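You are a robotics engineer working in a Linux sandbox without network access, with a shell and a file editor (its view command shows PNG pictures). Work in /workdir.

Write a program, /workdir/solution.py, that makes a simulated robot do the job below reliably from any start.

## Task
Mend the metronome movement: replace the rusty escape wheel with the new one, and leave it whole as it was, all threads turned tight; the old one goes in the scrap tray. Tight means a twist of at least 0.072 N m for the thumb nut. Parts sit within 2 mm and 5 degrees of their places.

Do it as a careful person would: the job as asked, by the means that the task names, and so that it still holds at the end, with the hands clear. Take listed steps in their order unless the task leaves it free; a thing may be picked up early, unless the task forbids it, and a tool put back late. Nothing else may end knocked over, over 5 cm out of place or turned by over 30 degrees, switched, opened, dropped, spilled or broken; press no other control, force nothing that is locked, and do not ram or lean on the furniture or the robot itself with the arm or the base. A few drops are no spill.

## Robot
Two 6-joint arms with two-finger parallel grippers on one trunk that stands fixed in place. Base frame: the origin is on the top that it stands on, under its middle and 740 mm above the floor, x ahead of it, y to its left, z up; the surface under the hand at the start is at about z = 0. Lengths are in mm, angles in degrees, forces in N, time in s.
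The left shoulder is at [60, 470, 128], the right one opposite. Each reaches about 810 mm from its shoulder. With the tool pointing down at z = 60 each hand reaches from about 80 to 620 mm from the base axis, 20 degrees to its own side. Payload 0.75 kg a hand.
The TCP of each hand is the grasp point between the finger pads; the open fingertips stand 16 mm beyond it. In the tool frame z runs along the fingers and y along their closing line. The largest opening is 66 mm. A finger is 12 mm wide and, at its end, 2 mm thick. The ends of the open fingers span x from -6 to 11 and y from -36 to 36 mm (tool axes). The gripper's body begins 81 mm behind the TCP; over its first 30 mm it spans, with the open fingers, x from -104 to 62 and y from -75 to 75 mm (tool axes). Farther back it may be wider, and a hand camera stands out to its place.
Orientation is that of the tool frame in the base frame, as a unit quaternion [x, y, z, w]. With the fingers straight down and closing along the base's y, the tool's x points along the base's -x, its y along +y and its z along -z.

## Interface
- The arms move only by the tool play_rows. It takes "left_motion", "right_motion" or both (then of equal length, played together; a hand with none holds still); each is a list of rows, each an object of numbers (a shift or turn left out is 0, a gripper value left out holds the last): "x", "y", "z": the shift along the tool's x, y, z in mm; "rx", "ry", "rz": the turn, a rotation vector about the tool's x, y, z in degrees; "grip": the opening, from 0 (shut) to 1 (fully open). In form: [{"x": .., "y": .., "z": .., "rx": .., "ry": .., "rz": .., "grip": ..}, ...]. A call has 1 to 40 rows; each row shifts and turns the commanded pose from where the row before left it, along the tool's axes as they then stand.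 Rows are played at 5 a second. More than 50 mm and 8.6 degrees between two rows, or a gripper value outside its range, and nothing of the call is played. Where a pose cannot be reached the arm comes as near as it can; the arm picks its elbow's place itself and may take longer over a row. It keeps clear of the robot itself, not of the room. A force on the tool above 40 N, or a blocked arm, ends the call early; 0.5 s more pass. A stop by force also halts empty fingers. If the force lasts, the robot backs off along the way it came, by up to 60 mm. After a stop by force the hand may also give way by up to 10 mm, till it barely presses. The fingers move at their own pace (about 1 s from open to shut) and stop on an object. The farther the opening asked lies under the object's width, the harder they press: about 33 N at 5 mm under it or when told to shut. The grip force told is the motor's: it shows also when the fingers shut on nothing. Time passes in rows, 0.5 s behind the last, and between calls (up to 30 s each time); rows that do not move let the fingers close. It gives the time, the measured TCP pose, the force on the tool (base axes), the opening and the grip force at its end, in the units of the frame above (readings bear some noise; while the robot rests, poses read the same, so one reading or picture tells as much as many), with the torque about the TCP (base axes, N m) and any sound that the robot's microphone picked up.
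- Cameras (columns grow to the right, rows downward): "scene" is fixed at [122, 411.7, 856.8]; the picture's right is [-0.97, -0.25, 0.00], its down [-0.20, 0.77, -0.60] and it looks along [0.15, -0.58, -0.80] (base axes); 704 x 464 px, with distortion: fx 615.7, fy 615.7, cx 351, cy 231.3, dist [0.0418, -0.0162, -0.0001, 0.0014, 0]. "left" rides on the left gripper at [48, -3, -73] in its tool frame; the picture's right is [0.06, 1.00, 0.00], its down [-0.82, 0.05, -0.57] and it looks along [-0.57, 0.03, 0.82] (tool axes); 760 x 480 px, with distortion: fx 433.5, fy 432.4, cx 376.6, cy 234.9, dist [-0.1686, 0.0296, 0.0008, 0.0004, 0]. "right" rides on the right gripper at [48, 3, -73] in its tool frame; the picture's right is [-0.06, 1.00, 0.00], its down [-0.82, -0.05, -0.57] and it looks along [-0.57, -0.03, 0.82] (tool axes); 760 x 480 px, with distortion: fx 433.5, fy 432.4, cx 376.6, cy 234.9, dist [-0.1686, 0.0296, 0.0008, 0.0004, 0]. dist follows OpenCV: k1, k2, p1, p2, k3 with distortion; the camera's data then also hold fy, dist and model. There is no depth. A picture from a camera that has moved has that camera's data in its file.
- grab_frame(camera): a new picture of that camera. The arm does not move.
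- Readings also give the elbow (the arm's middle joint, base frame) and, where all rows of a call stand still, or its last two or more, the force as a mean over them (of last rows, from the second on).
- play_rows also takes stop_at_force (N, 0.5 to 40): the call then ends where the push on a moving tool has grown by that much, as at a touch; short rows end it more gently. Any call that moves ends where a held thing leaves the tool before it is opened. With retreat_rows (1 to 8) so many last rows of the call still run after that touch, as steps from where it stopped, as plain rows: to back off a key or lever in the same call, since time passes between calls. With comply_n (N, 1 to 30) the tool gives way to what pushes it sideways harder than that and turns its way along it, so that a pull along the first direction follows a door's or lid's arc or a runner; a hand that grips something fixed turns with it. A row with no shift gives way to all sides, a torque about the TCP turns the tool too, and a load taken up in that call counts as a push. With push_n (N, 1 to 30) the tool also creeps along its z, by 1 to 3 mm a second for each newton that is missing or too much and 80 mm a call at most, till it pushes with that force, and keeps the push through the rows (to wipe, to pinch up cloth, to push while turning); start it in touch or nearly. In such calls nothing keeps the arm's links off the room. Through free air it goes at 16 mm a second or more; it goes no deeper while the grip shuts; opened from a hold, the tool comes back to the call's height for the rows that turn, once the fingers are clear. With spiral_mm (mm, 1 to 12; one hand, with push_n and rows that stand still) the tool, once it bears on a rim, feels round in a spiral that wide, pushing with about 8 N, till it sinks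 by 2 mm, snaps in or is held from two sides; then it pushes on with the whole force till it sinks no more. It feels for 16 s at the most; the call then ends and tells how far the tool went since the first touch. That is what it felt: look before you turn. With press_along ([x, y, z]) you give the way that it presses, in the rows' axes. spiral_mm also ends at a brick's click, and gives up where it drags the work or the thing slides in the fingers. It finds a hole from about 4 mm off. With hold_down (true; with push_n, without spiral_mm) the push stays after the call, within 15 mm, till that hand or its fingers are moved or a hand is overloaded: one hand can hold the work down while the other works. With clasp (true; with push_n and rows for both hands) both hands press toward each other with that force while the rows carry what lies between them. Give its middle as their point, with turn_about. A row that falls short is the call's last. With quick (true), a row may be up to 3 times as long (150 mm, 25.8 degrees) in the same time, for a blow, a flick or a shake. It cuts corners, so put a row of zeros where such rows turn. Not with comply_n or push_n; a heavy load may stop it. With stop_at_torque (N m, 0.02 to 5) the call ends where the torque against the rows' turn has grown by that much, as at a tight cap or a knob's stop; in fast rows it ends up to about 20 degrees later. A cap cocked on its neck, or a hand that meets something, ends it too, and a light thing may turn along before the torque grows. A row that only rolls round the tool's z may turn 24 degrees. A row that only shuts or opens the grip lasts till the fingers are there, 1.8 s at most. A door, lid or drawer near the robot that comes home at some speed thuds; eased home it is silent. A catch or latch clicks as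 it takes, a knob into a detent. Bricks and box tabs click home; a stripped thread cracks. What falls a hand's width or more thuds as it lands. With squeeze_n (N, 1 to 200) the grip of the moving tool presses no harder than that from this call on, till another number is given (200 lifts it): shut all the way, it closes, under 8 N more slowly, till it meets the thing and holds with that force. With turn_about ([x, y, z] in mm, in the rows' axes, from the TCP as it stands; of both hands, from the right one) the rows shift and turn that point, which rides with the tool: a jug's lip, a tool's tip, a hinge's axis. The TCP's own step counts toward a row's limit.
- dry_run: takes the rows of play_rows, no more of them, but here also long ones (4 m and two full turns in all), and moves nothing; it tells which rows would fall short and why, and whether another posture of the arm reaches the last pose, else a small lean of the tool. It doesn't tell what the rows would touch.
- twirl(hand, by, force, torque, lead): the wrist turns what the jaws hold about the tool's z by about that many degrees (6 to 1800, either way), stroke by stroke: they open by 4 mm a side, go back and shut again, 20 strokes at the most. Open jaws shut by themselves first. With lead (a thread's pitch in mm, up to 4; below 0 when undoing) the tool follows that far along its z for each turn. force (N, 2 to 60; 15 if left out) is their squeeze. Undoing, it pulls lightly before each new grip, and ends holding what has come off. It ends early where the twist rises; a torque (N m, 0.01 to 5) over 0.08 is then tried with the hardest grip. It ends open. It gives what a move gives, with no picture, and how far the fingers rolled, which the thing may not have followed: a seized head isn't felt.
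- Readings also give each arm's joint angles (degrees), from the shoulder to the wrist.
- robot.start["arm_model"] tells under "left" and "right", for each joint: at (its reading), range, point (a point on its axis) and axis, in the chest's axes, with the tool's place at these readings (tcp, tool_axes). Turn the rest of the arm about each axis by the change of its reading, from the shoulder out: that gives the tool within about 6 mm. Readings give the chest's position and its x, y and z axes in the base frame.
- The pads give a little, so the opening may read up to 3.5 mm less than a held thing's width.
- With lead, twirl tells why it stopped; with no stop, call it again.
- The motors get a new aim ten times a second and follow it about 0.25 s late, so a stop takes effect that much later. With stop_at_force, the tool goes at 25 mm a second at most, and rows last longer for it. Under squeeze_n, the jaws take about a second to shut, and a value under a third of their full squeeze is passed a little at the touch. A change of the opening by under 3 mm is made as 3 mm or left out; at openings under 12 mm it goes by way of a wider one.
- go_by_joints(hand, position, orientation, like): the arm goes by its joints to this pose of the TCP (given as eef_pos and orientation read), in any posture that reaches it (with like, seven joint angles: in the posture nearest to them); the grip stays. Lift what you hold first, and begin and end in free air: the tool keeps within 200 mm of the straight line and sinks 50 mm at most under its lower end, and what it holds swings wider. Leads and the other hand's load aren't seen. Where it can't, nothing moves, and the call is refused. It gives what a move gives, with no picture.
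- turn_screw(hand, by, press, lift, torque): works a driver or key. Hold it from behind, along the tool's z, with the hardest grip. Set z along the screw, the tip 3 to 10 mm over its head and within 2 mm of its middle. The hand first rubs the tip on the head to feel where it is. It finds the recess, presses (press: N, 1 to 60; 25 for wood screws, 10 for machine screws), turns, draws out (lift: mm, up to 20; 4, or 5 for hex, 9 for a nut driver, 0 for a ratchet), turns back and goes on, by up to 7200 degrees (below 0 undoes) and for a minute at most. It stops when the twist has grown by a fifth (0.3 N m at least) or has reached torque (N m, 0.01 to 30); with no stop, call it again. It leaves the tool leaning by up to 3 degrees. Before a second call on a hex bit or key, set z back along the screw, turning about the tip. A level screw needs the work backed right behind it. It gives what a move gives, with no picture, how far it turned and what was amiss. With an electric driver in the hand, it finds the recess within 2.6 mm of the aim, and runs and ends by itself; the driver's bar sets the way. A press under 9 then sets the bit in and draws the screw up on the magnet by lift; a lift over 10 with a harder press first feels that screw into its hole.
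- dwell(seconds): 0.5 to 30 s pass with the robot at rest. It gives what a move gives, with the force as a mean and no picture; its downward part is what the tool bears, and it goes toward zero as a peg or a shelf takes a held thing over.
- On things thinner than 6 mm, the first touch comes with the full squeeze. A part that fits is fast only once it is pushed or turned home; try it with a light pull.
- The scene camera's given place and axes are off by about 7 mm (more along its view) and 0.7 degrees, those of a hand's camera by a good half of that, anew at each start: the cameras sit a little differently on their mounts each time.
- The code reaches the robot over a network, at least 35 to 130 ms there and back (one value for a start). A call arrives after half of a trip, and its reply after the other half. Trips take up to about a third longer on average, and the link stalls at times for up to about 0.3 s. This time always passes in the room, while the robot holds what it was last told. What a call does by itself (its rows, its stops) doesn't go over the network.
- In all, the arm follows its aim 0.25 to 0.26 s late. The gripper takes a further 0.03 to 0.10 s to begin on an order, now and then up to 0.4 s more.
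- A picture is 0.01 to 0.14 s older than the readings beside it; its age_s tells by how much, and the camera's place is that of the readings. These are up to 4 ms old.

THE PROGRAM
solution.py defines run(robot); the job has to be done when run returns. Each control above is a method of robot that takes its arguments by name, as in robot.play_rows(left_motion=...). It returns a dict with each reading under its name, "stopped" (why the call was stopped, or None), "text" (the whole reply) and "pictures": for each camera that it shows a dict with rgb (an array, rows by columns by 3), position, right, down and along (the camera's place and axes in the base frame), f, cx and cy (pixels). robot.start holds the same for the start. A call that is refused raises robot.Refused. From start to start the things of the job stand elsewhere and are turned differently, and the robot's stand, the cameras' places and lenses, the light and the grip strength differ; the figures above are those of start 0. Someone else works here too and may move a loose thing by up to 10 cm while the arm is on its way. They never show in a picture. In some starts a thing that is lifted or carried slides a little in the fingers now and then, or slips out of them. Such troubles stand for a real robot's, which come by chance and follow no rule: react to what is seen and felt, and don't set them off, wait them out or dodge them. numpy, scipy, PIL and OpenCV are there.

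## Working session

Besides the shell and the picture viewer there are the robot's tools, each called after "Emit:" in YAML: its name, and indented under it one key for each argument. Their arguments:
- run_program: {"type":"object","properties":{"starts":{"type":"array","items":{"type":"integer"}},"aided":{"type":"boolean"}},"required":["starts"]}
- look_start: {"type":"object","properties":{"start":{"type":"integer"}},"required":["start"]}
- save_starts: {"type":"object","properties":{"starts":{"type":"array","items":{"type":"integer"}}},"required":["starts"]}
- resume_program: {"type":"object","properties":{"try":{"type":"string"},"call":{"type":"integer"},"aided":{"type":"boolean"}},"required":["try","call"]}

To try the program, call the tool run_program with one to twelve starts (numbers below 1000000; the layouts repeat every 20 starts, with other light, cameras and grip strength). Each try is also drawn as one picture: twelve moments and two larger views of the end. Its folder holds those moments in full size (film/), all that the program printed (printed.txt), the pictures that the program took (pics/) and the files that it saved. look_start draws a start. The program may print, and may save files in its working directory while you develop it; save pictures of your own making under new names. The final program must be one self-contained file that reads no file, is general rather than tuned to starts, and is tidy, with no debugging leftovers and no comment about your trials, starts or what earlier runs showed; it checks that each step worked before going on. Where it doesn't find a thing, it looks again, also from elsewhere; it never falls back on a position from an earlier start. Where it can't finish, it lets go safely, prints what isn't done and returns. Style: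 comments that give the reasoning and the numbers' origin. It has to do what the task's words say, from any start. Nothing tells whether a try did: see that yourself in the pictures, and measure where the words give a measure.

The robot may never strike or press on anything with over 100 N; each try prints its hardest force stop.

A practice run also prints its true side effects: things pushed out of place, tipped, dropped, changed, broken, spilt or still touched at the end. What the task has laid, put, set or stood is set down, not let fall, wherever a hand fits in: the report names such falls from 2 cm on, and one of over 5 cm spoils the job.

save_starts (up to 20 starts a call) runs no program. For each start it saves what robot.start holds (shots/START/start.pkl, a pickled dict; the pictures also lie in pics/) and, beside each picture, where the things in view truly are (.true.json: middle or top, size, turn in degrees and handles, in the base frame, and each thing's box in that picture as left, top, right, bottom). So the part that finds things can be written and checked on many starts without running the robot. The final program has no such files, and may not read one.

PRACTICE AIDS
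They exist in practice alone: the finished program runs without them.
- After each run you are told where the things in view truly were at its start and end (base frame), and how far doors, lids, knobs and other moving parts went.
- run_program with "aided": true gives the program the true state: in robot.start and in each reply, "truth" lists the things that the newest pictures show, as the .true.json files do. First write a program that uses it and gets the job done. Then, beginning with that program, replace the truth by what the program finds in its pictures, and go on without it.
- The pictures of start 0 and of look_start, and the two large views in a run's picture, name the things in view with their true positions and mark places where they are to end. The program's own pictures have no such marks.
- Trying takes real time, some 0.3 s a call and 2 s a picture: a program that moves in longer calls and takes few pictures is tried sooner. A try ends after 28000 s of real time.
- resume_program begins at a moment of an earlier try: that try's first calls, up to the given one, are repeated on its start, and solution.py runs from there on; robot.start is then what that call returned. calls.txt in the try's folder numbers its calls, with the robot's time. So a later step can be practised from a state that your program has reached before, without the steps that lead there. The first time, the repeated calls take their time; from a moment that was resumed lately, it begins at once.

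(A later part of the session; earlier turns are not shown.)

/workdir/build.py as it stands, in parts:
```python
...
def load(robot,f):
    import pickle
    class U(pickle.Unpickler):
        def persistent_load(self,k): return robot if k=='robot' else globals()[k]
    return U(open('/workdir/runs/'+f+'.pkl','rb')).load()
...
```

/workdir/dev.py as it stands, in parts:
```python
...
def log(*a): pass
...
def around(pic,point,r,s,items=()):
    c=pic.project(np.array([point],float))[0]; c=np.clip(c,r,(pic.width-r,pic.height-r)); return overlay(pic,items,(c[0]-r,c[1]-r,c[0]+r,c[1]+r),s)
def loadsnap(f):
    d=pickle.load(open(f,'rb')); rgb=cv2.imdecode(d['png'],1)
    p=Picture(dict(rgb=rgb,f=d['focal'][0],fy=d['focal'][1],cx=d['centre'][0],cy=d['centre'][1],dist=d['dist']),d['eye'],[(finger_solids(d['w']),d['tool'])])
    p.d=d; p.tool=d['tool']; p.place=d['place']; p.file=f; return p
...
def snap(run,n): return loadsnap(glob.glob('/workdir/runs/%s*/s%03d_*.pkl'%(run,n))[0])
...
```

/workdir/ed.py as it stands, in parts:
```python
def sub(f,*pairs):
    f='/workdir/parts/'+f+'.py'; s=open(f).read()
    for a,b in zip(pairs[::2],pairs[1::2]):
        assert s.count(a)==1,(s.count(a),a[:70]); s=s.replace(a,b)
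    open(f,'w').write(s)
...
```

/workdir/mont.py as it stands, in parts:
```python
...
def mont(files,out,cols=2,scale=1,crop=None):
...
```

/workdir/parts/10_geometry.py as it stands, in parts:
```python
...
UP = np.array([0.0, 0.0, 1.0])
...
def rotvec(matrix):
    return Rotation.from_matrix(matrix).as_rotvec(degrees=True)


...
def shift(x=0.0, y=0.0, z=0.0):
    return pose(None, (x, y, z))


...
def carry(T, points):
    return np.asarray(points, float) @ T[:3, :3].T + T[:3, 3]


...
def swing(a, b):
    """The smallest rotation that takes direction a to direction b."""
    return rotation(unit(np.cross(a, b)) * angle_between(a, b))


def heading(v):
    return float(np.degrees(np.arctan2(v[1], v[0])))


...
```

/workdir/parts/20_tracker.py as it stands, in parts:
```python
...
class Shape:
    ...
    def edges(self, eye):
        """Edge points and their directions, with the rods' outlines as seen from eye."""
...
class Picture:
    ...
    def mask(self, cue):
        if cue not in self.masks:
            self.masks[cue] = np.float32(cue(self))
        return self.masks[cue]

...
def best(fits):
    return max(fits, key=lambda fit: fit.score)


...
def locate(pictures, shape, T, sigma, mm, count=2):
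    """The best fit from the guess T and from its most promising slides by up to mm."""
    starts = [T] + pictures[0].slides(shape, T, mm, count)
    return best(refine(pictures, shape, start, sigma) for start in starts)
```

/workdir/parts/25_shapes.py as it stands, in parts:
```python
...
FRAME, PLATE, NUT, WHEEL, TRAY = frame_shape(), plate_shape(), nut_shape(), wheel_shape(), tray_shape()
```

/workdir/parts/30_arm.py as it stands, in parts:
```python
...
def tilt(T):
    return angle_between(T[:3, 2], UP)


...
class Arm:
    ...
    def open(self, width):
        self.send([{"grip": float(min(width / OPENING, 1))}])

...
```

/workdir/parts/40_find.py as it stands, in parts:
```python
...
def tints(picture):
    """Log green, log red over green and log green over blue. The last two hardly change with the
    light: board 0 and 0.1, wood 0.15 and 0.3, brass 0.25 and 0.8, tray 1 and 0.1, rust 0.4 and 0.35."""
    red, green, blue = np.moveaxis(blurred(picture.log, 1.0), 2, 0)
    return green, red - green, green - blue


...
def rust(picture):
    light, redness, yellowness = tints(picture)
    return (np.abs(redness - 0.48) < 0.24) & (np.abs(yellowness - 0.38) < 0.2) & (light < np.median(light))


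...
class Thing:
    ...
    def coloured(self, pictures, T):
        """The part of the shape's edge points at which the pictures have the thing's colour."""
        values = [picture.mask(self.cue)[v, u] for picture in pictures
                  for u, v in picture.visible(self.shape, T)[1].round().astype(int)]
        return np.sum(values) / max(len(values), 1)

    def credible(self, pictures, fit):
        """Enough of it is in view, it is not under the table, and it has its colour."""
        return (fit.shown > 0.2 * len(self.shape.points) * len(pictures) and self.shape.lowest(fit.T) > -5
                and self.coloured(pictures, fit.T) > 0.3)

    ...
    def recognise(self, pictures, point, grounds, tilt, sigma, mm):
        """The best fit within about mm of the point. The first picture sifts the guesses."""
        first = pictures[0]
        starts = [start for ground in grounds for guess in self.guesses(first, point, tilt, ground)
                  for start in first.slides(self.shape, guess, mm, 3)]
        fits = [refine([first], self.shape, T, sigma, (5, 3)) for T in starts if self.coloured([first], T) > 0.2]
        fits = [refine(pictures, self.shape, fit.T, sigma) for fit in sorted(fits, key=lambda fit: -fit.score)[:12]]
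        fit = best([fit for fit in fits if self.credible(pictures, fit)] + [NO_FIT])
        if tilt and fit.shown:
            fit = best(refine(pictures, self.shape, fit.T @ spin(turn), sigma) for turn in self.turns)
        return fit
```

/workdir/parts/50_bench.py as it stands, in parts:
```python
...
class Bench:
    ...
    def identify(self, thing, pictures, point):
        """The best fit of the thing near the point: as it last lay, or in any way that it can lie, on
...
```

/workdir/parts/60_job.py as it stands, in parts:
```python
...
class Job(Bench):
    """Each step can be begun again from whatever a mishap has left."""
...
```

```bash
cd /workdir && cat parts/60_job.py; cat ed.py; cat t5.py; cat dev.py; cat sm; cat ck.py
```

```text
# --------------------------------------------------------------------------------------
# The job.
# --------------------------------------------------------------------------------------

STROKE = 163.0      # degrees either side of the last joint's middle; it can turn by 175
PITCH = 0.7         # mm a turn, that of an M4 thread
THREAD = 4.0        # mm above its seat at which a nut rests on the start of its thread
LEAN = 25.0         # mm of reach that the hand gains by leaning some 7 degrees


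class Job(Bench):
    """Each step can be begun again from whatever a mishap has left."""

    def __init__(self, robot):
        super().__init__(robot)
        self.tight, self.scrapped = set(), False

    def mend(self):
        self.attempt(self.prepare)
        for part in (*self.nuts[::-1], self.plate):
            self.attempt(self.set_aside, part)
        self.attempt(self.scrap)
        for part in (self.new, self.plate, *self.nuts):
            self.attempt(self.refit, part)
        self.attempt(self.inspect)

    def attempt(self, step, *parts, tries=6):
        for count in range(1, tries + 1):
            try:
                log("STEP", step.__name__, *[p.name for p in parts], count, "t", self.arm.reply["t"])
                checkpoint(self, "_".join([step.__name__, *[str(self.parts.index(p)) for p in parts], str(count)]))
                if count > 1:
                    self.recover()
                return step(*parts)
            except Trouble as trouble:
                log("TROUBLE", trouble)
                if count == tries:
                    raise
                print(f"Trying again: {trouble}.")

    def recover(self):
        """Gets the hand clear, and takes stock."""
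        arm, part = self.arm, self.held
        if part and arm.width < part.width - 4:
            part.pose, self.held = arm.tool @ self.hold, None
            part.pose[2, 3] = BOARD
        if not self.held:
            arm.open(arm.width + 9)
        arm.calibration.jolt(2, 2)
        arm.friction.doubt(0.3)
        self.rise()
        if self.movement.pose is None:
            self.find_movement()

    def over(self, part):
        """The point above a part's place in the movement that the hand must reach."""
        return carry(self.arm.place, (*(part.home + part.grip)[:2], HOVER))

    def prepare(self):
        """Nothing is taken apart before the new wheel and the tray have been seen."""
        if self.movement.pose is None:
            self.arm = self.arms[1]
            self.use(self.arms[0])
        self.use(self.arm_for(*((self.over(nut), 0) for nut in self.nuts)))
        self.find(self.tray)
        self.find(self.new)

    # ---- Taking apart

    def set_aside(self, part):
        """Takes a nut or the plate off, and parks it on the board."""
        if not part.fitted and not self.held:
            self.find(part)
            if not part.fitted and part.shape.lowest(part.pose) < BOARD + 6 and (part.round or tilt(part.pose) < 4):
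                return                              # it has come to lie beside the movement
        if part.fitted:
            self.use(self.arm_for((self.over(part), 0)))
            if part in self.nuts:
                self.unscrew(part)
        spot = self.free_spot(part, [self.arm])
        if not self.held:
            self.draw(part) if part.fitted else self.pick(part)
        self.set_down(spot)

    def reach_for(self, part, yaw, across):
        """Brings the open fingers about a part in the movement."""
        arm = self.arm
        self.assembly()
        self.travel(shift(z=22) @ part.grasp(yaw), part.width + 8)
        self.sight(part)
        arm.move(shift(z=9) @ part.grasp(yaw), 40)
        arm.settle(shift(z=8) @ part.grasp(yaw), across + 0.3, 1.5)
        self.sight()
        arm.move(part.grasp(yaw), 20)
        arm.settle(part.grasp(yaw), across, 0.8)

    def yaw_over(self, part):
        """The first of the part's yaws that the wrist can take there, its middle one for a nut."""
        arm, point = self.arm, self.over(part)
        if part in self.nuts:
            return arm.bearing(point)
        yaws = [heading(arm.place[:3, 0]) + yaw for yaw in part.yaws]
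        return next(yaw for yaw in yaws if abs(wrap(yaw - arm.bearing(point))) < 155)

    def draw(self, part):
        """Lifts a part straight off its pin."""
        arm = self.arm
        self.reach_for(part, self.yaw_over(part), 0.7)
        rise = part.tip + 4 - part.home[2] - part.lift
        self.close(part)
        self.look(None, "held")
        start = arm.tool
        for height in np.linspace(0, rise, int(rise / 12) + 2)[1:]:
            arm.move(shift(z=height) @ start, 15, free=False)
        arm.calibration.jolt(0.5, 0.5)
        arm.calibration.jolt(0.2, 0.2, Calibration.PLAY)
        self.sight()

    def regrip(self, nut, roll):
        """Opens the fingers, rolls them round the nut, and measures its height."""
        arm = self.arm
        arm.open(nut.width + 8)
        arm.twist(carry(arm.place, nut.home), roll)
        arm.calibration.jolt(0.2, 0.3)
        self.sight(nut)
        yaw = arm.yaw_for(nut.middle, roll)
        if norm(arm.miss(nut.grasp(yaw), PAD)[:2]) > 4:         # a sideways move might push the nut
            self.reach_for(nut, yaw, 1.2)
        arm.settle(nut.grasp(yaw), 1.2, 1, PAD)

    def turn(self, nut, roll, squeeze, **options):
        """Grips the nut and turns it. Gives the degrees turned, and whether its torque ended the turn."""
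        arm = self.arm
        arm.shut(squeeze)
        if abs(arm.width - nut.width + 0.5) > 3:
            raise Trouble(f"the fingers missed {nut.name}")
        before = arm.roll
        stopped = not arm.twist(carry(arm.place, nut.home), roll, free=False, **options)
        nut.lift = np.clip(nut.lift + (arm.roll - before) / 360 * PITCH, 0, THREAD)
        log("turn", nut.name, before, arm.roll, stopped, "w", arm.width, arm.reply[arm.side + "_grip_force"], arm.reply[arm.side + "_ft_torque"])
        return abs(arm.roll - before), stopped

    def unscrew(self, nut):
        """Turns a nut by a good turn more than its thread is long, and until it is seen at its end."""
        arm = self.arm
        self.reach_for(nut, arm.yaw_for(self.over(nut), -STROKE), 1.2)
        left = THREAD - nut.lift + 0.9
        for _ in range(16):
            seen = nut.lift > THREAD - 0.9
            left -= self.turn(nut, STROKE, 28 if nut.lift < 1 else nut.squeeze)[0] / 360 * PITCH
            left = max(left, 0 if seen else 0.1, THREAD - nut.lift)
            if left <= 0:
                return arm.open(nut.width + 8)
            self.regrip(nut, -STROKE)
        raise Trouble(f"{nut.name} does not come loose")

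    def bring(self, part, destination, slack, there):
        """Gets the part into a hand that reaches the destination with this slack. If no one arm
        reaches both, or a part that is to be fitted lies on its side, it is stood on the board in between."""
        def fit_to_go(T):
            return self.arm.spare(destination()) + slack > 3 and (part is self.old or tilt(T) < UPRIGHT)

        def stage():
            return self.free_spot(part, [self.arm] if fit_to_go(np.eye(4)) else self.arms)
        for _ in range(5):
            spot = None
            if not self.held:
                if not part.fitted:
                    self.find(part)
                if there():
                    return
                source = (self.over(part), 0) if part.fitted else (carry(part.pose, part.grip) + PAD[2] * UP, LEAN)
                arm = self.arm_for(source, (destination(), slack))
                if arm is not self.arm:
                    self.use(arm)
                    continue
                spot = None if fit_to_go(part.pose) else stage()
                self.draw(part) if part.fitted else self.pick(part)
            if spot is None and fit_to_go(pose(DOWN) @ self.hold):
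                return
            self.set_down(stage() if spot is None else spot)
        raise Trouble(f"{part.name} cannot be taken up as it must")

    def in_tray(self):
        x, y, z = carry(inverse(self.tray.pose), self.old.middle)
        return not self.old.fitted and abs(x) < 47 and abs(y) < 37 and z < TRAY_RIM + 10

    def scrap(self):
        """Sets the rusty wheel down in the tray, 22 mm or more from its walls."""
        def spots():
            return carry(self.tray.pose, [(0, 0, TRAY_FLOOR)] + [(*c, TRAY_FLOOR) for c in box(0, 0, 24, 14)])

        def destination():
            return max(spots() + 31 * UP, key=self.arm.spare)
        self.scrapped = False
        self.find(self.tray)
        self.bring(self.old, destination, 2 * LEAN, self.in_tray)
        if self.held:
            fit = locate([self.carry_to(spots(), self.tray)], TRAY, self.tray.pose, (3, 3, 1, 0.5, 0.5, 2), 12)
            log("tray", fit.share, fit.shown, offset(inverse(self.tray.pose) @ fit.T))
            if fit.share < 0.5:
                raise Trouble("the scrap tray is not where it was")
            self.tray.pose = fit.T
            self.put(spots())
            self.find(self.old)
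            if not self.in_tray():
                raise Trouble("the rusty wheel is not in the tray")
        self.scrapped = True

    # ---- Putting together

    def refit(self, part):
        if not part.fitted:
            self.bring(part, lambda: self.over(part), 0, lambda: part.fitted)
        if self.held:
            self.thread(part)
        if part in self.nuts:
            self.screw_down(part)

    def thread(self, part):
        """Sets the held part over its pin and lowers it. The pin's cone guides it in from 1 mm off;
        if it lands on the tip, it is lifted and tried again, in the end a little to each side."""
        arm = self.arm
        yaw = arm.yaw_for(self.over(part), STROKE) if part in self.nuts else self.yaw_over(part)

        def goal(height, aside=(0, 0)):
            place = carry(arm.place, (*part.home[:2], height)) + rotation((0, 0, yaw)) @ (*aside, 0)
            if part.round:
                return self.standing(hand(place, yaw), place)
            return pose(arm.place[:3, :3], place) @ inverse(self.hold)

        def astray():
            return (inverse(arm.place) @ arm.tool @ self.hold)[:3, 3] - part.home
        if part is self.plate:                      # it hides what is under it, so look from beside
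            self.travel(max((goal(part.tip + 14) @ shift(y=y) for y in (-95, 95)), key=lambda T: arm.spare(T[:3, 3])))
            arm.calibration.jolt(0.5, 0.5)
            self.sight()
        self.travel(goal(part.tip + 12))
        self.sight()
        for aside in ((0, 0), (0, 0), (0, 0), (0.9, 0), (-0.9, 0), (0, 0.9), (0, -0.9), (1.7, 0), (-1.7, 0)):
            arm.move(goal(part.tip + 3.5, aside), 30)
            self.sight()
            arm.settle(arm.raised(goal(part.tip, aside), 2), 0.35, 0.9, self.hold[:3, 3])
            log("hover", part.name, aside, astray() + part.home * UP - part.tip * UP)
            if arm.sink(goal(part.tip - 3.5)[2, 3]) and norm(astray()[:2]) < 1.8 + norm(aside):
                break
            log("blocked", astray() + part.home * UP - part.tip * UP)
            arm.calibration.jolt(0.3, 0.2)
        else:
            raise Trouble(f"{part.name} does not go on its pin")
        rest = part.home[2] + THREAD * (part in self.nuts)
        for height in np.arange(part.tip - 8, rest + 1.5, -8):
            arm.move(goal(height, aside), 12, free=False)
        arm.sink(goal(rest - 2.5)[2, 3])
        log("rest", part.name, astray())
        if astray()[2] + part.home[2] > rest + 2:
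            raise Trouble(f"{part.name} does not go down its pin")
        part.lift = rest - part.home[2]
        if part in self.nuts:
            self.held, part.fitted = None, True     # the fingers stay shut for the first turn
            self.turn(part, -STROKE, 10, press=0.7, stop_at_torque=0.05)
            return
        self.let_go()
        part.fitted = True
        arm.calibration.jolt(0.5, 0.5)
        if part is self.plate:
            for each in self.arms:
                each.calibration.jolt(0.6, 0.5, Calibration.PLAY)
            self.overlook(3)
        self.sight(part)

    def screw_down(self, nut):
        """Runs the nut down with a light grip, and makes the last two turns slowly with a firm one, up
        to 1.6 times the 0.072 N m asked. It is tight once a fresh grip meets that torque at once. A
        grip of 28 N slips at about 0.19 N m, before the thread comes to harm."""
        arm = self.arm
        if norm(carry(arm.tool, PAD) - carry(arm.place @ self.seat(nut), nut.grip)) > 5:
            self.use(self.arm_for((self.over(nut), 0)))
            arm = self.arm
            self.reach_for(nut, arm.yaw_for(self.over(nut), STROKE), 1.2)
        seated = 0
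        for _ in range(16):
            self.regrip(nut, STROKE)
            if nut.lift > 1.5:
                self.turn(nut, -STROKE, 10, press=0.7, stop_at_torque=0.05)
                continue
            seated += nut.lift < 0.7
            turned, stopped = self.turn(nut, -STROKE, 28, pace=6, stop_at_torque=0.115)
            # A weak hand slips before the stop's torque, yet above the one asked.
            if seated and stopped and turned < 40 or seated > 3:
                self.tight.add(nut)
                arm.calibration.jolt(0.2, 0.2, Calibration.PLAY)
                return arm.open(nut.width + 8)
        raise Trouble(f"{nut.name} does not run down")

    def inspect(self):
        """A last look at the nuts, the plate and the tray."""
        for part in (*self.nuts, self.plate):
            if part.fitted:
                self.travel(self.arm.viewing(self.over(part) + (PLATE_TOP - HOVER) * UP, TRAVEL), OPENING)
                self.sight(part)
            if not part.fitted or part.lift > 1.0:
                self.tight.discard(part)
                self.refit(part)
                raise Trouble(f"{part.name} was not seated")
        self.scrap()

    def undone(self):
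        items = [f"{part.name} is not fitted" for part in (self.new, self.plate) if not part.fitted]
        items += [f"{nut.name} is not tightened" for nut in self.nuts if nut not in self.tight]
        return items + ["the rusty wheel is not known to be in the tray"] * (not self.scrapped)

    def leave(self):
        """Sets down what is held, and takes the hand away."""
        if self.held:
            self.set_down(self.free_spot(self.held, [self.arm]))
        self.arm.open(self.arm.width + 9)
        self.park()


def run(robot):
    job = Job(robot)
    for step in (job.mend, lambda: job.attempt(job.leave, tries=3)):
        try:
            step()
        except Trouble as trouble:
            print(f"Giving up: {trouble}.")
    print("Not done: " + "; ".join(job.undone()) + "." if job.undone() else "The movement is mended.")
def sub(f,*pairs):
    f='/workdir/parts/'+f+'.py'; s=open(f).read()
    for a,b in zip(pairs[::2],pairs[1::2]):
        assert s.count(a)==1,(s.count(a),a[:70]); s=s.replace(a,b)
    open(f,'w').write(s)
def block(f,start,end,new):
    """replace from start up to (not including) end"""
    f='/workdir/parts/'+f+'.py'; s=open(f).read()
    assert s.count(start)==1,(s.count(start),start); i=s.index(start); j=len(s) if end is None else s.index(end,i+1)
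    open(f,'w').write(s[:i]+new+s[j:])
# replays every logged "examined" through identify, with the tray as the only other blocker
from dev import *
import re
class R: pass
r=R(); r.start=pickle.load(open('shots/4/start.pkl','rb')); j=Job(r)
names={t.name:t for t in j.parts+[j.tray]}
for run in sys.argv[1:]:
    ns=[]; tray=None; out=[]
    for l in open(f'runs/{run}/log.txt'):
        m=re.match(r'snap (\d+) examine',l)
        if m: ns.append(int(m[1]))
        if l.startswith('examined'):
            name=re.match(r'examined (.*?) \[',l)[1]; pt=np.array(re.findall(r'\[(.*?)\]',l)[0].split(),float)
            ps=[loadsnap(glob.glob(f'runs/{run}/s{n:03d}_*')[0]) for n in ns]; ns=[]
            t=names[name]; t.pose=None; j.around=carry(ps[0].place,FRAME.pivot)
            for p in ps: p.blockers+=[(FRAME,p.place)]+([(TRAY,tray)] if tray is not None and t is not j.tray else [])
            f=j.identify(t,ps,pt)
            if t is j.tray: tray=f.T
            out.append(f"{ps[0].file[-15:-12]} {name.split()[1][:3]} {f.share:.2f}/{f.shown}/c{t.coloured(ps,f.T):.2f} {f.T[:3,3].round().astype(int)} t{tilt(f.T):.0f}" if f.shown else f"{ps[0].file[-15:-12]} -")
    print(run,re.sub(' +',' ','; '.join(out)))
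import glob,pickle,sys,time
for f in sorted(glob.glob('/workdir/parts/[0-8]*.py')): exec(compile(open(f).read(),f,'exec'))
from mont import mont
np.set_printoptions(precision=2,suppress=True,linewidth=200)
def log(*a): pass
def overlay(pic,items,box=None,s=2):
    box=box or (0,0,pic.width,pic.height); x0,y0,x1,y1=[int(v) for v in box]; x0=max(x0,0);y0=max(y0,0)
    im=cv2.resize(pic.rgb[y0:y1,x0:x1,::-1],None,fx=s,fy=s,interpolation=cv2.INTER_CUBIC)
    for shape,T in items:
        pts,px,n=pic.visible(shape,T)
        if len(pts)==0: continue
        g,st=pic.nearest_edges(px,n,2)
        for (u,v),a,b in zip(px,g,st):
            cv2.circle(im,(int(((u-x0+.5)*s-.5)*16),int(((v-y0+.5)*s-.5)*16)),14,(0,255,0) if b>0 and abs(a)<1 else (255,0,255),-1,cv2.LINE_AA,4)
    return im
def around(pic,point,r,s,items=()):
    c=pic.project(np.array([point],float))[0]; c=np.clip(c,r,(pic.width-r,pic.height-r)); return overlay(pic,items,(c[0]-r,c[1]-r,c[0]+r,c[1]+r),s)
def loadsnap(f):
    d=pickle.load(open(f,'rb')); rgb=cv2.imdecode(d['png'],1)
    p=Picture(dict(rgb=rgb,f=d['focal'][0],fy=d['focal'][1],cx=d['centre'][0],cy=d['centre'][1],dist=d['dist']),d['eye'],[(finger_solids(d['w']),d['tool'])])
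    p.d=d; p.tool=d['tool']; p.place=d['place']; p.file=f; return p
def snaps(run,pat='*'): return [loadsnap(f) for f in sorted(glob.glob(f'/workdir/runs/{run if run[-1]!="/" else run[:-1]}{"*" if run[-1]!="/" else ""}/s[0-9]*_{pat}.pkl'))]
def snap(run,n): return loadsnap(glob.glob('/workdir/runs/%s*/s%03d_*.pkl'%(run,n))[0])
def crop(p,box,s): return overlay(p,[],box,s)
#!/bin/bash
# short summary of a run's logs
for d in runs/$1*/; do echo "== $d"; grep -E "^(STEP|TROUBLE|blocked|hover|rest)" $d/log.txt | sed -E 's/thumb nut /n/; s/the front plate/pl/; s/the new wheel/new/; s/^STEP //; s/ t ([0-9]+)\.[0-9]/@\1/; s/ +/ /g; s/\(0, 0\) //' | tr '\n' ';' | cut -c1-${2:-1500}; echo; done
import sys
r='runs/'+sys.argv[1]; calls=[l.split() for l in open(r+'/calls.txt')]
for l in open(r+'/log.txt'):
    if l.startswith('CHECKPOINT'):
        _,tag,_,t=l.split(); k=[i for i,c in enumerate(calls) if abs(float(c[1])-float(t))<.15 and c[3]!='grab_frame']
        k=k[-1]
        while k+1<len(calls) and calls[k+1][3]=='grab_frame': k+=1
        print(tag,t,'call',calls[k][0])
```

```bash
cd /workdir && ls runs | tail -20 && for r in runs/027* runs/028*; do echo $r; grep -E "^examined the (rusty|scrap)" $r/log.txt | cut -c1-170; done; cat vis.py mont.py | head -60
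```

```text
023_start3
024_start3
025_start3
026_start0
026_start1
026_start10
026_start11
026_start13
026_start14
026_start17
026_start19
026_start2
026_start5
026_start6
026_start9
027_start4
028_start20
028_start26
028_start30
028_start4
runs/027_start4
examined the scrap tray 0.664 623 [387.78 -63.47  12.5 ] 0.481 89.748
examined the scrap tray 0.715 660 [388.62 -64.95  12.32] 0.71 89.799
examined the rusty wheel 0.505 418 [285.07 150.8   15.71] 73.621 -12.588
examined the rusty wheel 0.648 430 [128.5  109.49  22.59] 166.18 114.322
examined the scrap tray 0.663 660 [388.92 -65.38  12.1 ] 1.145 89.707
examined the rusty wheel 0.665 431 [128.48 109.13  22.73] 166.193 114.309
examined the rusty wheel 0.581 630 [135.5  102.81 -16.63] 0.387 29.068
examined the rusty wheel 0.579 632 [386.7  -74.48   2.05] 0.232 15.803
runs/028_start20
examined the scrap tray [ 396. -180.   13.] 0.536 660 [ 388.59 -176.85   15.55] 1.475 87.672
examined the scrap tray [ 388.21 -176.5    35.55] 0.653 660 [ 386.07 -177.33   15.23] 1.963 88.614
examined the rusty wheel [ 382.78 -174.16   37.37] 0.715 620 [ 381.88 -174.67   16.67] 1.194 4.951
examined the scrap tray [ 386.77 -174.93   35.25] 0.684 660 [ 386.55 -176.57   14.16] 1.28 88.674
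examined the rusty wheel [ 382.29 -174.54   37.46] 0.711 621 [ 382.27 -174.58   16.17] 0.873 5.008
runs/028_start26
examined the scrap tray [398. -76.  13.] 0.697 620 [387.38 -60.07  12.46] 0.569 90.303
examined the scrap tray [387.22 -59.95  32.46] 0.718 660 [387.06 -59.95  12.11] 0.578 90.506
examined the rusty wheel [374.21 -38.06  33.26] 0.643 620 [374.39 -37.9   17.32] 0.108 -2.508
examined the scrap tray [387.54 -60.45  31.75] 0.699 660 [387.79 -60.51  12.02] 0.839 90.52
examined the rusty wheel [374.36 -37.92  38.12] 0.643 620 [374.89 -38.59  15.32] 0.283 -2.269
runs/028_start30
examined the scrap tray [414.  20.  13.] 0.462 558 [415.33  52.47  11.93] 0.359 83.804
examined the scrap tray [424.  46.  13.] 0.575 610 [416.03  59.75  11.42] 0.397 83.912
examined the scrap tray [416.1   59.64  31.42] 0.621 656 [414.31  62.08  16.55] 3.12 84.199
examined the rusty wheel [411.82  63.76  43.04] 0.785 517 [415.05  68.84  19.19] 67.894 -40.109
examined the scrap tray [414.19  61.47  35.82] 0.643 660 [414.45  61.13  15.08] 2.169 84.441
examined the rusty wheel [427.82  54.34  27.01] 0.803 357 [445.23  82.     6.29] 77.308 59.638
examined the rusty wheel [465.41  79.89  10.86] 0.561 516 [437.57  57.14  19.94] 69.992 -6.997
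examined the scrap tray [414.9   60.53  35.07] 0.632 630 [414.48  61.    16.02] 2.659 84.416
examined the rusty wheel [457.02  55.22  27.06] 0.51 513 [438.09  61.01  19.39] 69.102 -2.277
examined the rusty wheel [ 324. -210.   13.] 0.512 539 [ 317.19 -174.74   15.3 ] 59.601 -63.69
examined the rusty wheel [ 480. -248.   13.] 0.431 649 [ 451.29 -255.49   25.15] 66.402 156.532
examined the rusty wheel [ 428. -284.   13.] 0.499 635 [ 417.86 -265.91   29.08] 80.359 -95.062
examined the rusty wheel [ 386. -210.   13.] 0.687 224 [442.1   42.42  21.28] 71.156 -10.674
examined the rusty wheel [461.64  40.02  28.  ] 0.686 554 [420.26  51.25  19.27] 66.856 -49.004
examined the rusty wheel [428.11  52.12  27.45] 0.89 360 [442.81  56.02   4.02] 78.162 58.443
examined the scrap tray [414.98  60.03  36.  ] 0.631 660 [414.23  61.23  15.96] 2.73 84.362
examined the rusty wheel [463.07  54.05   8.28] 0.5 533 [437.3   50.52  19.32] 69.241 83.064
examined the rusty wheel [ 332. -212.   13.] 0.482 580 [ 337.17 -189.16   -4.73] 60.078 -58.141
examined the rusty wheel [ 476. -250.   13.] 0.432 653 [ 470.07 -296.86   16.56] 79.031 -173.167
examined the rusty wheel [ 426. -284.   13.] 0.528 233 [446.58  43.6    4.96] 78.796 57.11
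examined the rusty wheel [ 388. -212.   13.] 0.539 220 [448.51  37.98   0.32] 78.744 58.388
examined the rusty wheel [468.73  35.29   4.38] 0.698 537 [420.16  51.28  18.96] 67.335 -47.82
examined the rusty wheel [427.89  52.    26.98] 0.599 466 [415.37  68.03  18.93] 67.24 -42.493
examined the scrap tray [414.86  60.33  35.93] 0.641 660 [414.19  61.36  16.14] 2.774 84.566
examined the rusty wheel [428.16  53.73  26.98] 0.623 469 [415.29  67.9   19.02] 67.256 -42.775
runs/028_start4
examined the scrap tray [398. -80.  13.] 0.676 622 [388.28 -63.49  12.75] 0.582 89.855
examined the scrap tray [388.31 -63.29  32.74] 0.707 660 [388.94 -64.37  12.01] 0.639 89.759
examined the scrap tray [388.54 -64.43  32.17] 0.702 613 [388.15 -63.24  11.7 ] 0.912 89.634
examined the rusty wheel [379.05 -46.72  51.49] 0.492 589 [406.46 -91.99   9.64] 0.069 52.112
examined the rusty wheel [ 312. -160.   13.] 0.547 582 [ 334.45 -129.7    11.53] 70.668 -11.768
examined the rusty wheel [ 331.37 -149.09   18.42] 0.546 583 [ 315.13 -122.57   21.29] 67.381 -15.898
examined the rusty wheel [ 309.72 -147.47   29.29] 0.0 0 [0. 0. 0.] 0.0 0.0
examined the rusty wheel [ 456. -154.   13.] 0.466 581 [ 411.75 -112.65   18.66] 75.012 79.939
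examined the rusty wheel [ 308. -228.   13.] 0.475 686 [ 273.95 -272.26    0.18] 76.739 165.537
examined the rusty wheel [ 332. -126.   13.] 0.608 323 [332.67 -97.43  15.73] 84.023 87.378
examined the scrap tray [387.14 -70.49  31.69] 0.651 650 [387.83 -70.6   11.59] 0.627 88.736
examined the rusty wheel [353.36 -97.48  17.9 ] 0.517 505 [ 381.56 -141.5    18.99] 75.201 164.227
examined the rusty wheel [ 434. -222.   13.] 0.353 646 [ 404.5  -252.82   23.23] 71.259 175.315
examined the rusty wheel [ 404. -158.   13.] 0.555 391 [332.6  -85.8   19.06] 83.951 86.075
examined the scrap tray [388.58 -63.47  31.59] 0.691 647 [388.65 -63.31  12.48] 0.426 89.969
examined the rusty wheel [354.48 -79.69  21.25] 0.828 216 [ 382.02 -105.31    2.83] 61.426 -9.389
examined the rusty wheel [ 382.1  -123.58   12.78] 0.68 453 [ 397.48 -100.46   14.54] 69.186 -21.964
examined the rusty wheel [ 395.09 -127.47   21.93] 0.557 560 [ 407.79 -104.69    2.09] 0.233 60.772
examined the scrap tray [387.45 -70.59  32.48] 0.649 658 [390.81 -71.22  11.79] 0.722 90.08
examined the rusty wheel [ 407.48 -105.43   22.85] 0.823 401 [418.18 -75.4    7.85] 79.458 85.882
examined the rusty wheel [438.63 -75.5   11.65] 0.58 580 [ 411.34 -107.68   39.37] 165.908 -120.145
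examined the scrap tray [390.64 -71.42  31.79] 0.613 646 [388.55 -76.43  12.41] 3.023 89.065
examined the rusty wheel [ 415.01 -106.26   19.33] 0.577 541 [ 408.78 -113.27   38.97] 165.886 -120.481
import numpy as np,cv2,pickle
from kin import *
def load(run,n):
    o=pickle.load(open(f'runs/{run}/{n}.pkl','rb')); return list(o['pictures'].values())[0]
def zoom(img,box,s,grid=True):
    x0,y0,x1,y1=box; z=cv2.resize(img[y0:y1,x0:x1],None,fx=s,fy=s,interpolation=cv2.INTER_CUBIC)
    if grid:
        for x in range((x0//20+1)*20,x1,20): cv2.putText(z,str(x),(int((x-x0+.5)*s)-12,20),0,.4,(0,255,255),1); cv2.line(z,(int((x-x0+.5)*s),0),(int((x-x0+.5)*s),8),(0,255,255))
        for y in range((y0//20+1)*20,y1,20): cv2.putText(z,str(y),(10,int((y-y0+.5)*s)+4),0,.4,(0,255,255),1); cv2.line(z,(0,int((y-y0+.5)*s)),(8,int((y-y0+.5)*s)),(0,255,255))
    return z
import sys,cv2,numpy as np
def mont(files,out,cols=2,scale=1,crop=None):
    ims=[]
    for f in files:
        i=cv2.imread(f) if isinstance(f,str) else f
        if crop: i=i[crop[1]:crop[3],crop[0]:crop[2]]
        i=cv2.resize(i,None,fx=scale,fy=scale,interpolation=cv2.INTER_CUBIC if scale>1 else cv2.INTER_AREA)
        if isinstance(f,str): cv2.putText(i,f.split('/')[-1],(5,18),0,.6,(0,255,255),1)
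        ims.append(i)
    h=max(i.shape[0] for i in ims);w=max(i.shape[1] for i in ims)
    ims=[cv2.copyMakeBorder(i,0,h-i.shape[0],0,w-i.shape[1],0) for i in ims]
    while len(ims)%cols: ims.append(ims[0]*0)
    cv2.imwrite(out,np.vstack([np.hstack(ims[r:r+cols]) for r in range(0,len(ims),cols)]))
if __name__=='__main__':
    a=sys.argv; crop=[int(x) for x in a[4].split(',')] if a[4]!='-' else None
    mont(a[5:],a[1],int(a[2]),float(a[3]),crop)
```

```bash
cd /workdir && cat > v.py <<'E'
from dev import *
import re
def rustpics(run):
    ns=[];out=[]
    for l in open(f'runs/{run}/log.txt'):
        m=re.match(r'snap (\d+) examine',l)
        if m: ns.append(int(m[1]))
        if l.startswith('examined'):
            if 'rusty' in l: out.append(ns)
            ns=[]
    return out
ims=[]
for run,ks in (('028_start4',(0,1)),('028_start30',(0,)),('027_start4',(1,))):
    r=rustpics(run); print(run,r)
    for k in ks:
        p=loadsnap(glob.glob(f'runs/{run}/s{r[k][0]:03d}_*')[0])
        a=p.rgb[...,::-1].copy(); b=a.copy(); b[p.mask(rust)>0]=(0,255,0)
        ims+=[a,b]
mont(ims,'v.png',2,0.8)
E
python v.py
```

```text
028_start4 [[79, 80], [82, 83], [84, 85], [92, 93], [95, 96], [97, 98], [99, 100], [104, 105], [107, 108], [109, 110], [184, 185], [186, 187], [191, 192], [201, 202], [203, 204], [213, 214]]
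028_start30 [[80, 81], [166, 167], [168, 169], [176, 177], [181, 182], [201, 202], [205, 206], [207, 208], [209, 210], [214, 215], [222, 223], [227, 228], [247, 248], [251, 252], [253, 254], [255, 256], [260, 261], [268, 269]]
027_start4 [[78, 79], [81, 82], [85, 86], [93, 94], [99, 100]]
```

View /workdir/v.png

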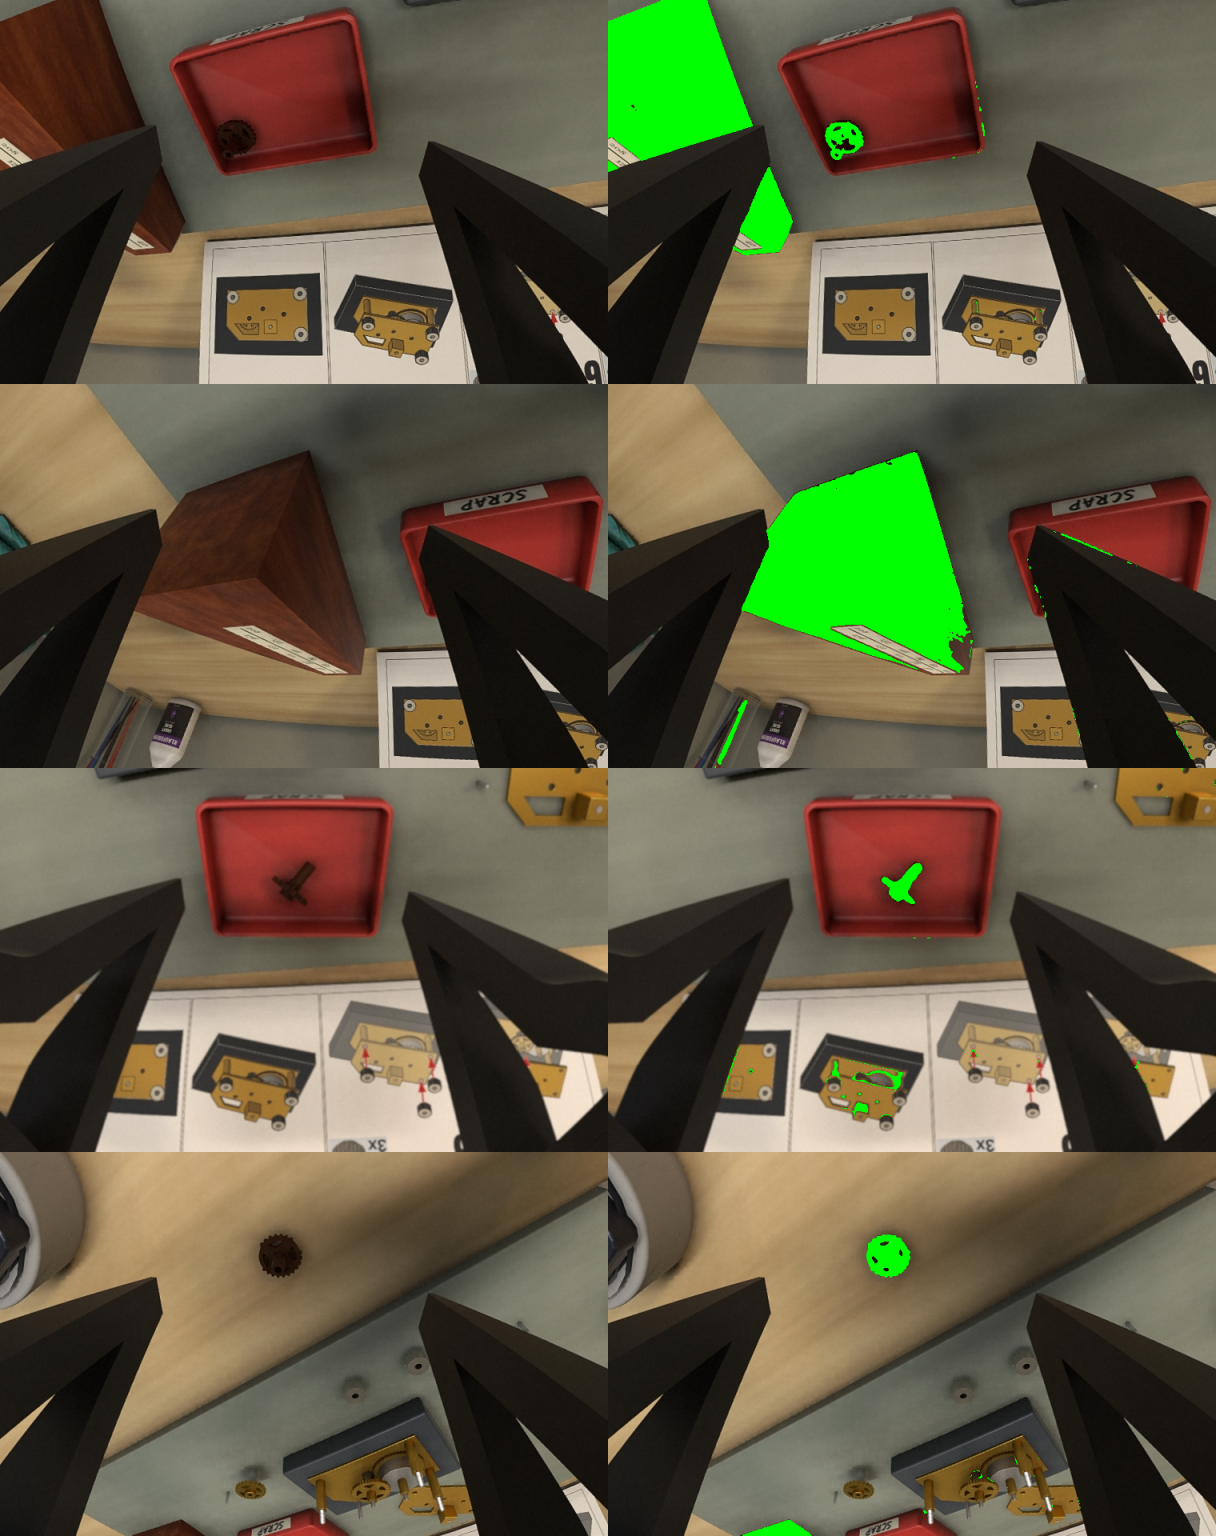

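```bash
cd /workdir && cat > v.py <<'E'
from dev import *
class R: pass
r=R(); r.start=pickle.load(open('shots/4/start.pkl','rb')); j=Job(r)
import re
for l in open('runs/028_start26/log.txt'):
    if l.startswith('examined the front'): print(l[:200]); pt=np.array(re.findall(r'\[(.*?)\]',l)[0].split(),float)
ps=[snap('028_start26',n) for n in (93,94)]
print([p.file for p in ps])
j.around=carry(ps[0].place,FRAME.pivot)
for p in ps: p.blockers+=[(FRAME,p.place)]
t0=time.time(); f=j.identify(j.plate,ps,pt); print(f.share,f.shown,f.T[:3,3],heading(f.T[:3,0]),tilt(f.T),time.time()-t0)
mont([around(p,pt,150,2,[(PLATE,f.T)]) for p in ps],'v.png',2)
E
python v.py
```

```text
examined the front plate [364.99 277.17  15.25] 0.832 1074 [364.98 277.4   12.52] 0.778 0.85

['/workdir/runs/028_start26/s093_examine.pkl', '/workdir/runs/028_start26/s094_examine.pkl']
0.5116373095044491 1039 [365.02 277.29  12.4 ] -179.1477280821755 0.3002053903373725 4.2717344760894775
```

View /workdir/v.png

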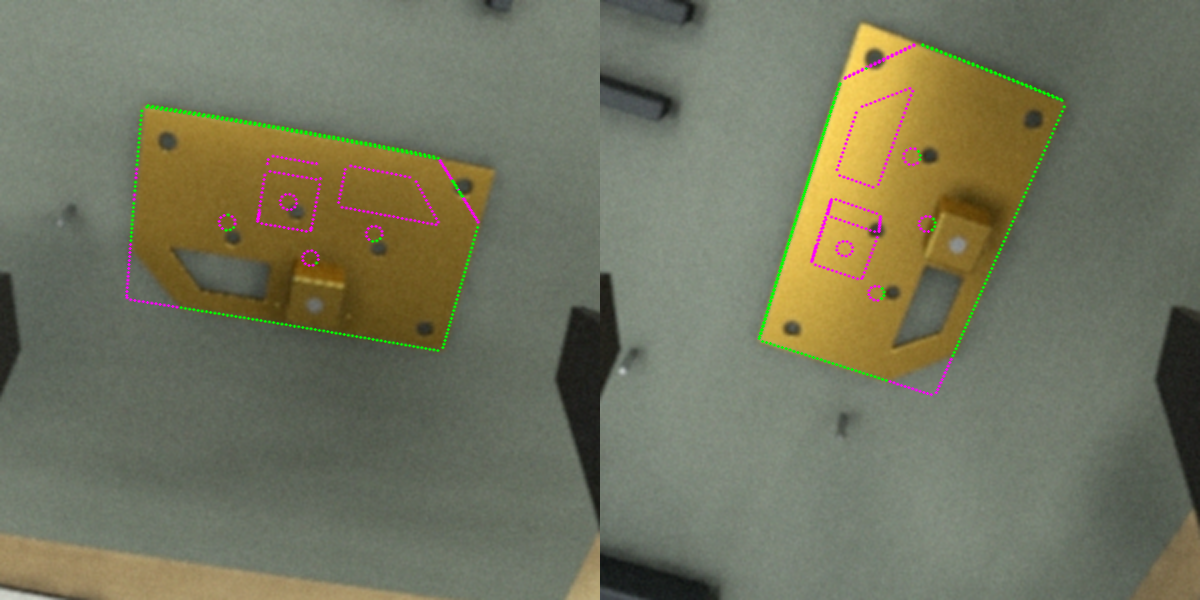

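```bash
cd /workdir && cat > v.py <<'E'
from ed import *
sub('20_tracker','''        if cue not in self.masks:
            self.masks[cue] = np.float32(cue(self))
''','''        """The pixels that a cue marks, grown by 2 px so as to take in the edges."""
        if cue not in self.masks:
            self.masks[cue] = cv2.dilate(np.float32(cue(self)), np.ones((5, 5)))
''')
sub('40_find','''    light, redness, yellowness = tints(picture)
    return (np.abs(redness - 0.48) < 0.24) & (np.abs(yellowness - 0.38) < 0.2) & (light < np.median(light))
''','''    """The wooden case is as brown as rust, so patches wider than the wheel (65 px from close by) are left out."""
    light, redness, yellowness = tints(picture)
    brown = (np.abs(redness - 0.48) < 0.24) & (np.abs(yellowness - 0.38) < 0.2) & (light < np.median(light))
    wide = cv2.erode(cv2.dilate(np.uint8(brown), np.ones((3, 3))), np.ones((61, 61)), borderValue=0)
    return brown & (cv2.dilate(wide, np.ones((101, 101))) == 0)
''',
'self.coloured(pictures, fit.T) > 0.3)','self.coloured(pictures, fit.T) > 0.6)',
'if self.coloured([first], T) > 0.2]','if self.coloured([first], T) > 0.35]')
E
python v.py && (python t5.py 028_start4 028_start20 027_start4 > a.txt & python t5.py 028_start26 028_start30 > b.txt; wait); cat a.txt b.txt
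```

```text
028_start4 008 scr 0.68/622/c1.00 [388 -63 13] t0; 011 new 0.77/636/c0.91 [269 -22 14] t0; 070 scr 0.71/660/c1.00 [389 -64 12] t0; 077 scr 0.70/615/c1.00 [388 -63 12] t1; 079 rus 0.50/534/c0.66 [407 -99 40] t157; 082 -; 084 -; 092 -; 095 rus 0.39/650/c0.67 [ 434 -199 16] t75; 097 -; 099 -; 102 scr 0.58/660/c0.96 [389 -72 16] t1; 104 -; 107 -; 109 -; 111 new 0.57/624/c0.81 [270 -27 12] t0; 116 new 0.73/622/c1.00 [270 -23 13] t0; 124 fro 0.87/1073/c1.00 [369 273 13] t0; 136 nut 0.87/136/c1.00 [234 138 13] t0; 150 nut 0.79/136/c1.00 [290 167 13] t0; 164 nut 0.87/136/c1.00 [231 95 13] t0; 182 scr 0.70/660/c0.99 [389 -63 13] t0; 184 -; 186 rus 0.49/566/c0.79 [411 -99 3] t0; 191 rus 0.52/500/c0.86 [ 408 -105 2] t0; 199 scr 0.59/660/c0.94 [392 -73 16] t1; 201 rus 0.50/518/c0.92 [ 418 -104 43] t174; 203 rus 0.49/375/c0.97 [ 414 -113 39] t157; 211 scr 0.56/660/c0.97 [389 -78 16] t1; 213 rus 0.63/314/c0.98 [ 412 -116 38] t163
028_start20 014 scr 0.59/660/c0.89 [ 388 -177 16] t1; 017 new 0.76/625/c0.90 [191 -65 0] t0; 091 scr 0.50/660/c0.97 [ 388 -177 13] t0; 098 rus 0.72/621/c0.99 [ 382 -175 17] t0; 100 new 0.75/627/c0.93 [192 -65 0] t0; 108 fro 0.89/1005/c1.00 [426 -59 12] t0; 120 nut 0.80/136/c1.00 [232 -94 13] t0; 135 nut 0.83/136/c1.00 [ 308 -128 12] t0; 149 nut 0.81/136/c1.00 [234 -47 13] t0; 169 scr 0.59/660/c0.94 [ 388 -177 16] t1; 171 rus 0.71/621/c0.99 [ 383 -174 16] t0
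028_start26 008 scr 0.70/621/c1.00 [387 -60 12] t0; 012 new 0.65/597/c0.91 [191 -84 3] t65; 069 scr 0.72/660/c1.00 [387 -60 12] t0; 076 rus 0.64/620/c0.99 [374 -38 17] t0; 078 new 0.66/578/c0.91 [191 -85 2] t67; 085 new 0.70/628/c0.99 [326 181 13] t0; 093 fro 0.83/1074/c1.00 [365 277 12] t0; 105 nut 0.80/136/c1.00 [229 144 13] t0; 119 nut 0.75/136/c1.00 [286 171 12] t0; 133 nut 0.76/136/c1.00 [230 100 13] t0; 152 scr 0.70/660/c1.00 [388 -60 12] t1; 154 rus 0.64/620/c0.99 [375 -39 15] t0
028_start30 008 scr 0.46/559/c0.77 [415 52 12] t0; 012 scr 0.57/610/c1.00 [416 60 11] t0; 015 new 0.66/609/c0.99 [ 254 -144 14] t0; 073 scr 0.61/648/c0.86 [414 62 16] t0; 080 rus 0.78/510/c0.99 [415 69 19] t68; 082 new 0.68/613/c1.00 [ 253 -143 14] t0; 090 new 0.75/630/c0.93 [ 252 -154 13] t0; 098 fro 0.87/1097/c1.00 [383 212 12] t0; 103 fro 0.80/1075/c1.00 [372 228 13] t1; 115 nut 0.80/136/c1.00 [237 96 14] t0; 129 nut 0.73/136/c1.00 [277 120 13] t0; 143 nut 0.80/136/c1.00 [235 50 15] t0; 164 scr 0.64/660/c0.93 [415 61 14] t1; 166 rus 0.62/493/c0.99 [415 68 19] t67; 168 rus 0.62/470/c0.97 [415 68 18] t68; 174 scr 0.62/660/c1.00 [416 58 11] t1; 176 rus 0.57/532/c0.95 [415 68 18] t68; 181 -; 201 rus 0.43/650/c0.71 [ 451 -255 25] t66; 205 rus 0.34/533/c0.72 [ 470 -269 42] t165; 207 -; 209 rus 0.70/607/c0.81 [420 51 19] t67; 214 rus 0.63/510/c0.99 [415 68 19] t68; 220 scr 0.63/660/c1.00 [416 60 12] t0; 222 rus 0.57/513/c0.94 [415 68 18] t68; 227 -; 247 rus 0.43/640/c0.75 [ 449 -255 27] t66; 251 rus 0.34/598/c0.69 [ 446 -260 5] t70; 253 -; 255 rus 0.51/455/c0.83 [422 53 14] t73; 260 rus 0.60/507/c0.99 [415 68 19] t68; 266 scr 0.64/660/c1.00 [416 60 12] t0; 268 rus 0.64/501/c0.98 [415 68 19] t68Traceback (most recent call last):
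  File "/workdir/t5.py", line 15, in <module>
    t=names[name]; t.pose=None; j.around=carry(ps[0].place,FRAME.pivot)
      ~~~~~^^^^^^
KeyError: 'the scrap tray 0.664 623'
```

```bash
cd /workdir && cat > v.py <<'E'
from dev import *
class R: pass
r=R(); r.start=pickle.load(open('shots/4/start.pkl','rb')); j=Job(r)
ims=[]
for run,ns,pt in (('028_start20',(91,92),[388,-177,13.]),('028_start20',(169,170),[388,-177,13.]),('028_start4',(102,103),[388,-70,13.])):
    ps=[snap(run,n) for n in ns]; pt=np.array(pt)
    j.around=carry(ps[0].place,FRAME.pivot)
    f=j.identify(j.tray,ps,pt); print(run,[(p.d['side'],p.d['q'].round()) for p in ps],f.share,f.shown,f.T[:3,3],heading(f.T[:3,0]),tilt(f.T))
    for p in ps:
        g=best(locate([p],TRAY,shift(z=z)@f.T,(5,5,5,3,3,3),8) for z in (-4,-2,0,2,4)); print('   single',g.share,g.T[:3,3],heading(g.T[:3,0]),rotvec(swing(UP,g.T[:3,2])))
    ims+=[around(p,f.T[:3,3],150,2,[(TRAY,f.T)]) for p in ps]
mont(ims[:4],'v.png',2,0.9)
E
python v.py
```

```text
028_start20 [('right', array([ 39.,  12.,  86.,   4.,  82., -47.])), ('right', array([44., 12., 86.,  4., 83., 38.]))] 0.5041711789680877 660 [ 387.93 -177.15   14.18] 86.79281051029596 0.434079117447098
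   single 0.6785848373081873 [ 386.03 -179.25   18.01] 89.15222592727507 [-0.71  3.17  0.  ]
   single 0.7433179506935114 [ 389.76 -175.31    7.89] 88.68253992392401 [-0.52  1.3   0.  ]
028_start20 [('right', array([ 39.,  13.,  84.,   4.,  83., -47.])), ('right', array([44., 12., 85.,  4., 83., 38.]))] 0.5935230088121417 660 [ 388.29 -176.8    15.52] 88.63444344416015 0.7570271243095528
   single 0.6922399931735024 [ 391.46 -177.22   15.96] 88.35527330032875 [-1.75 -4.48  0.  ]
   single 0.7213149085814011 [ 384.7  -177.26   18.23] 88.05688227775565 [-2.21  3.03  0.  ]
028_start4 [('right', array([ 48.,  28.,  62.,   3.,  91., -43.])), ('right', array([53., 28., 61.,  3., 91., 41.]))] 0.5780231516129383 660 [388.73 -72.11  15.61] 88.51439891310045 1.0679993133069574
   single 0.7211623177500128 [386.29 -74.14  18.78] 88.74355421051266 [-0.88  0.75  0.  ]
   single 0.7258815177068783 [385.79 -72.85  16.84] 88.57270209864815 [0.04 1.98 0.  ]
```

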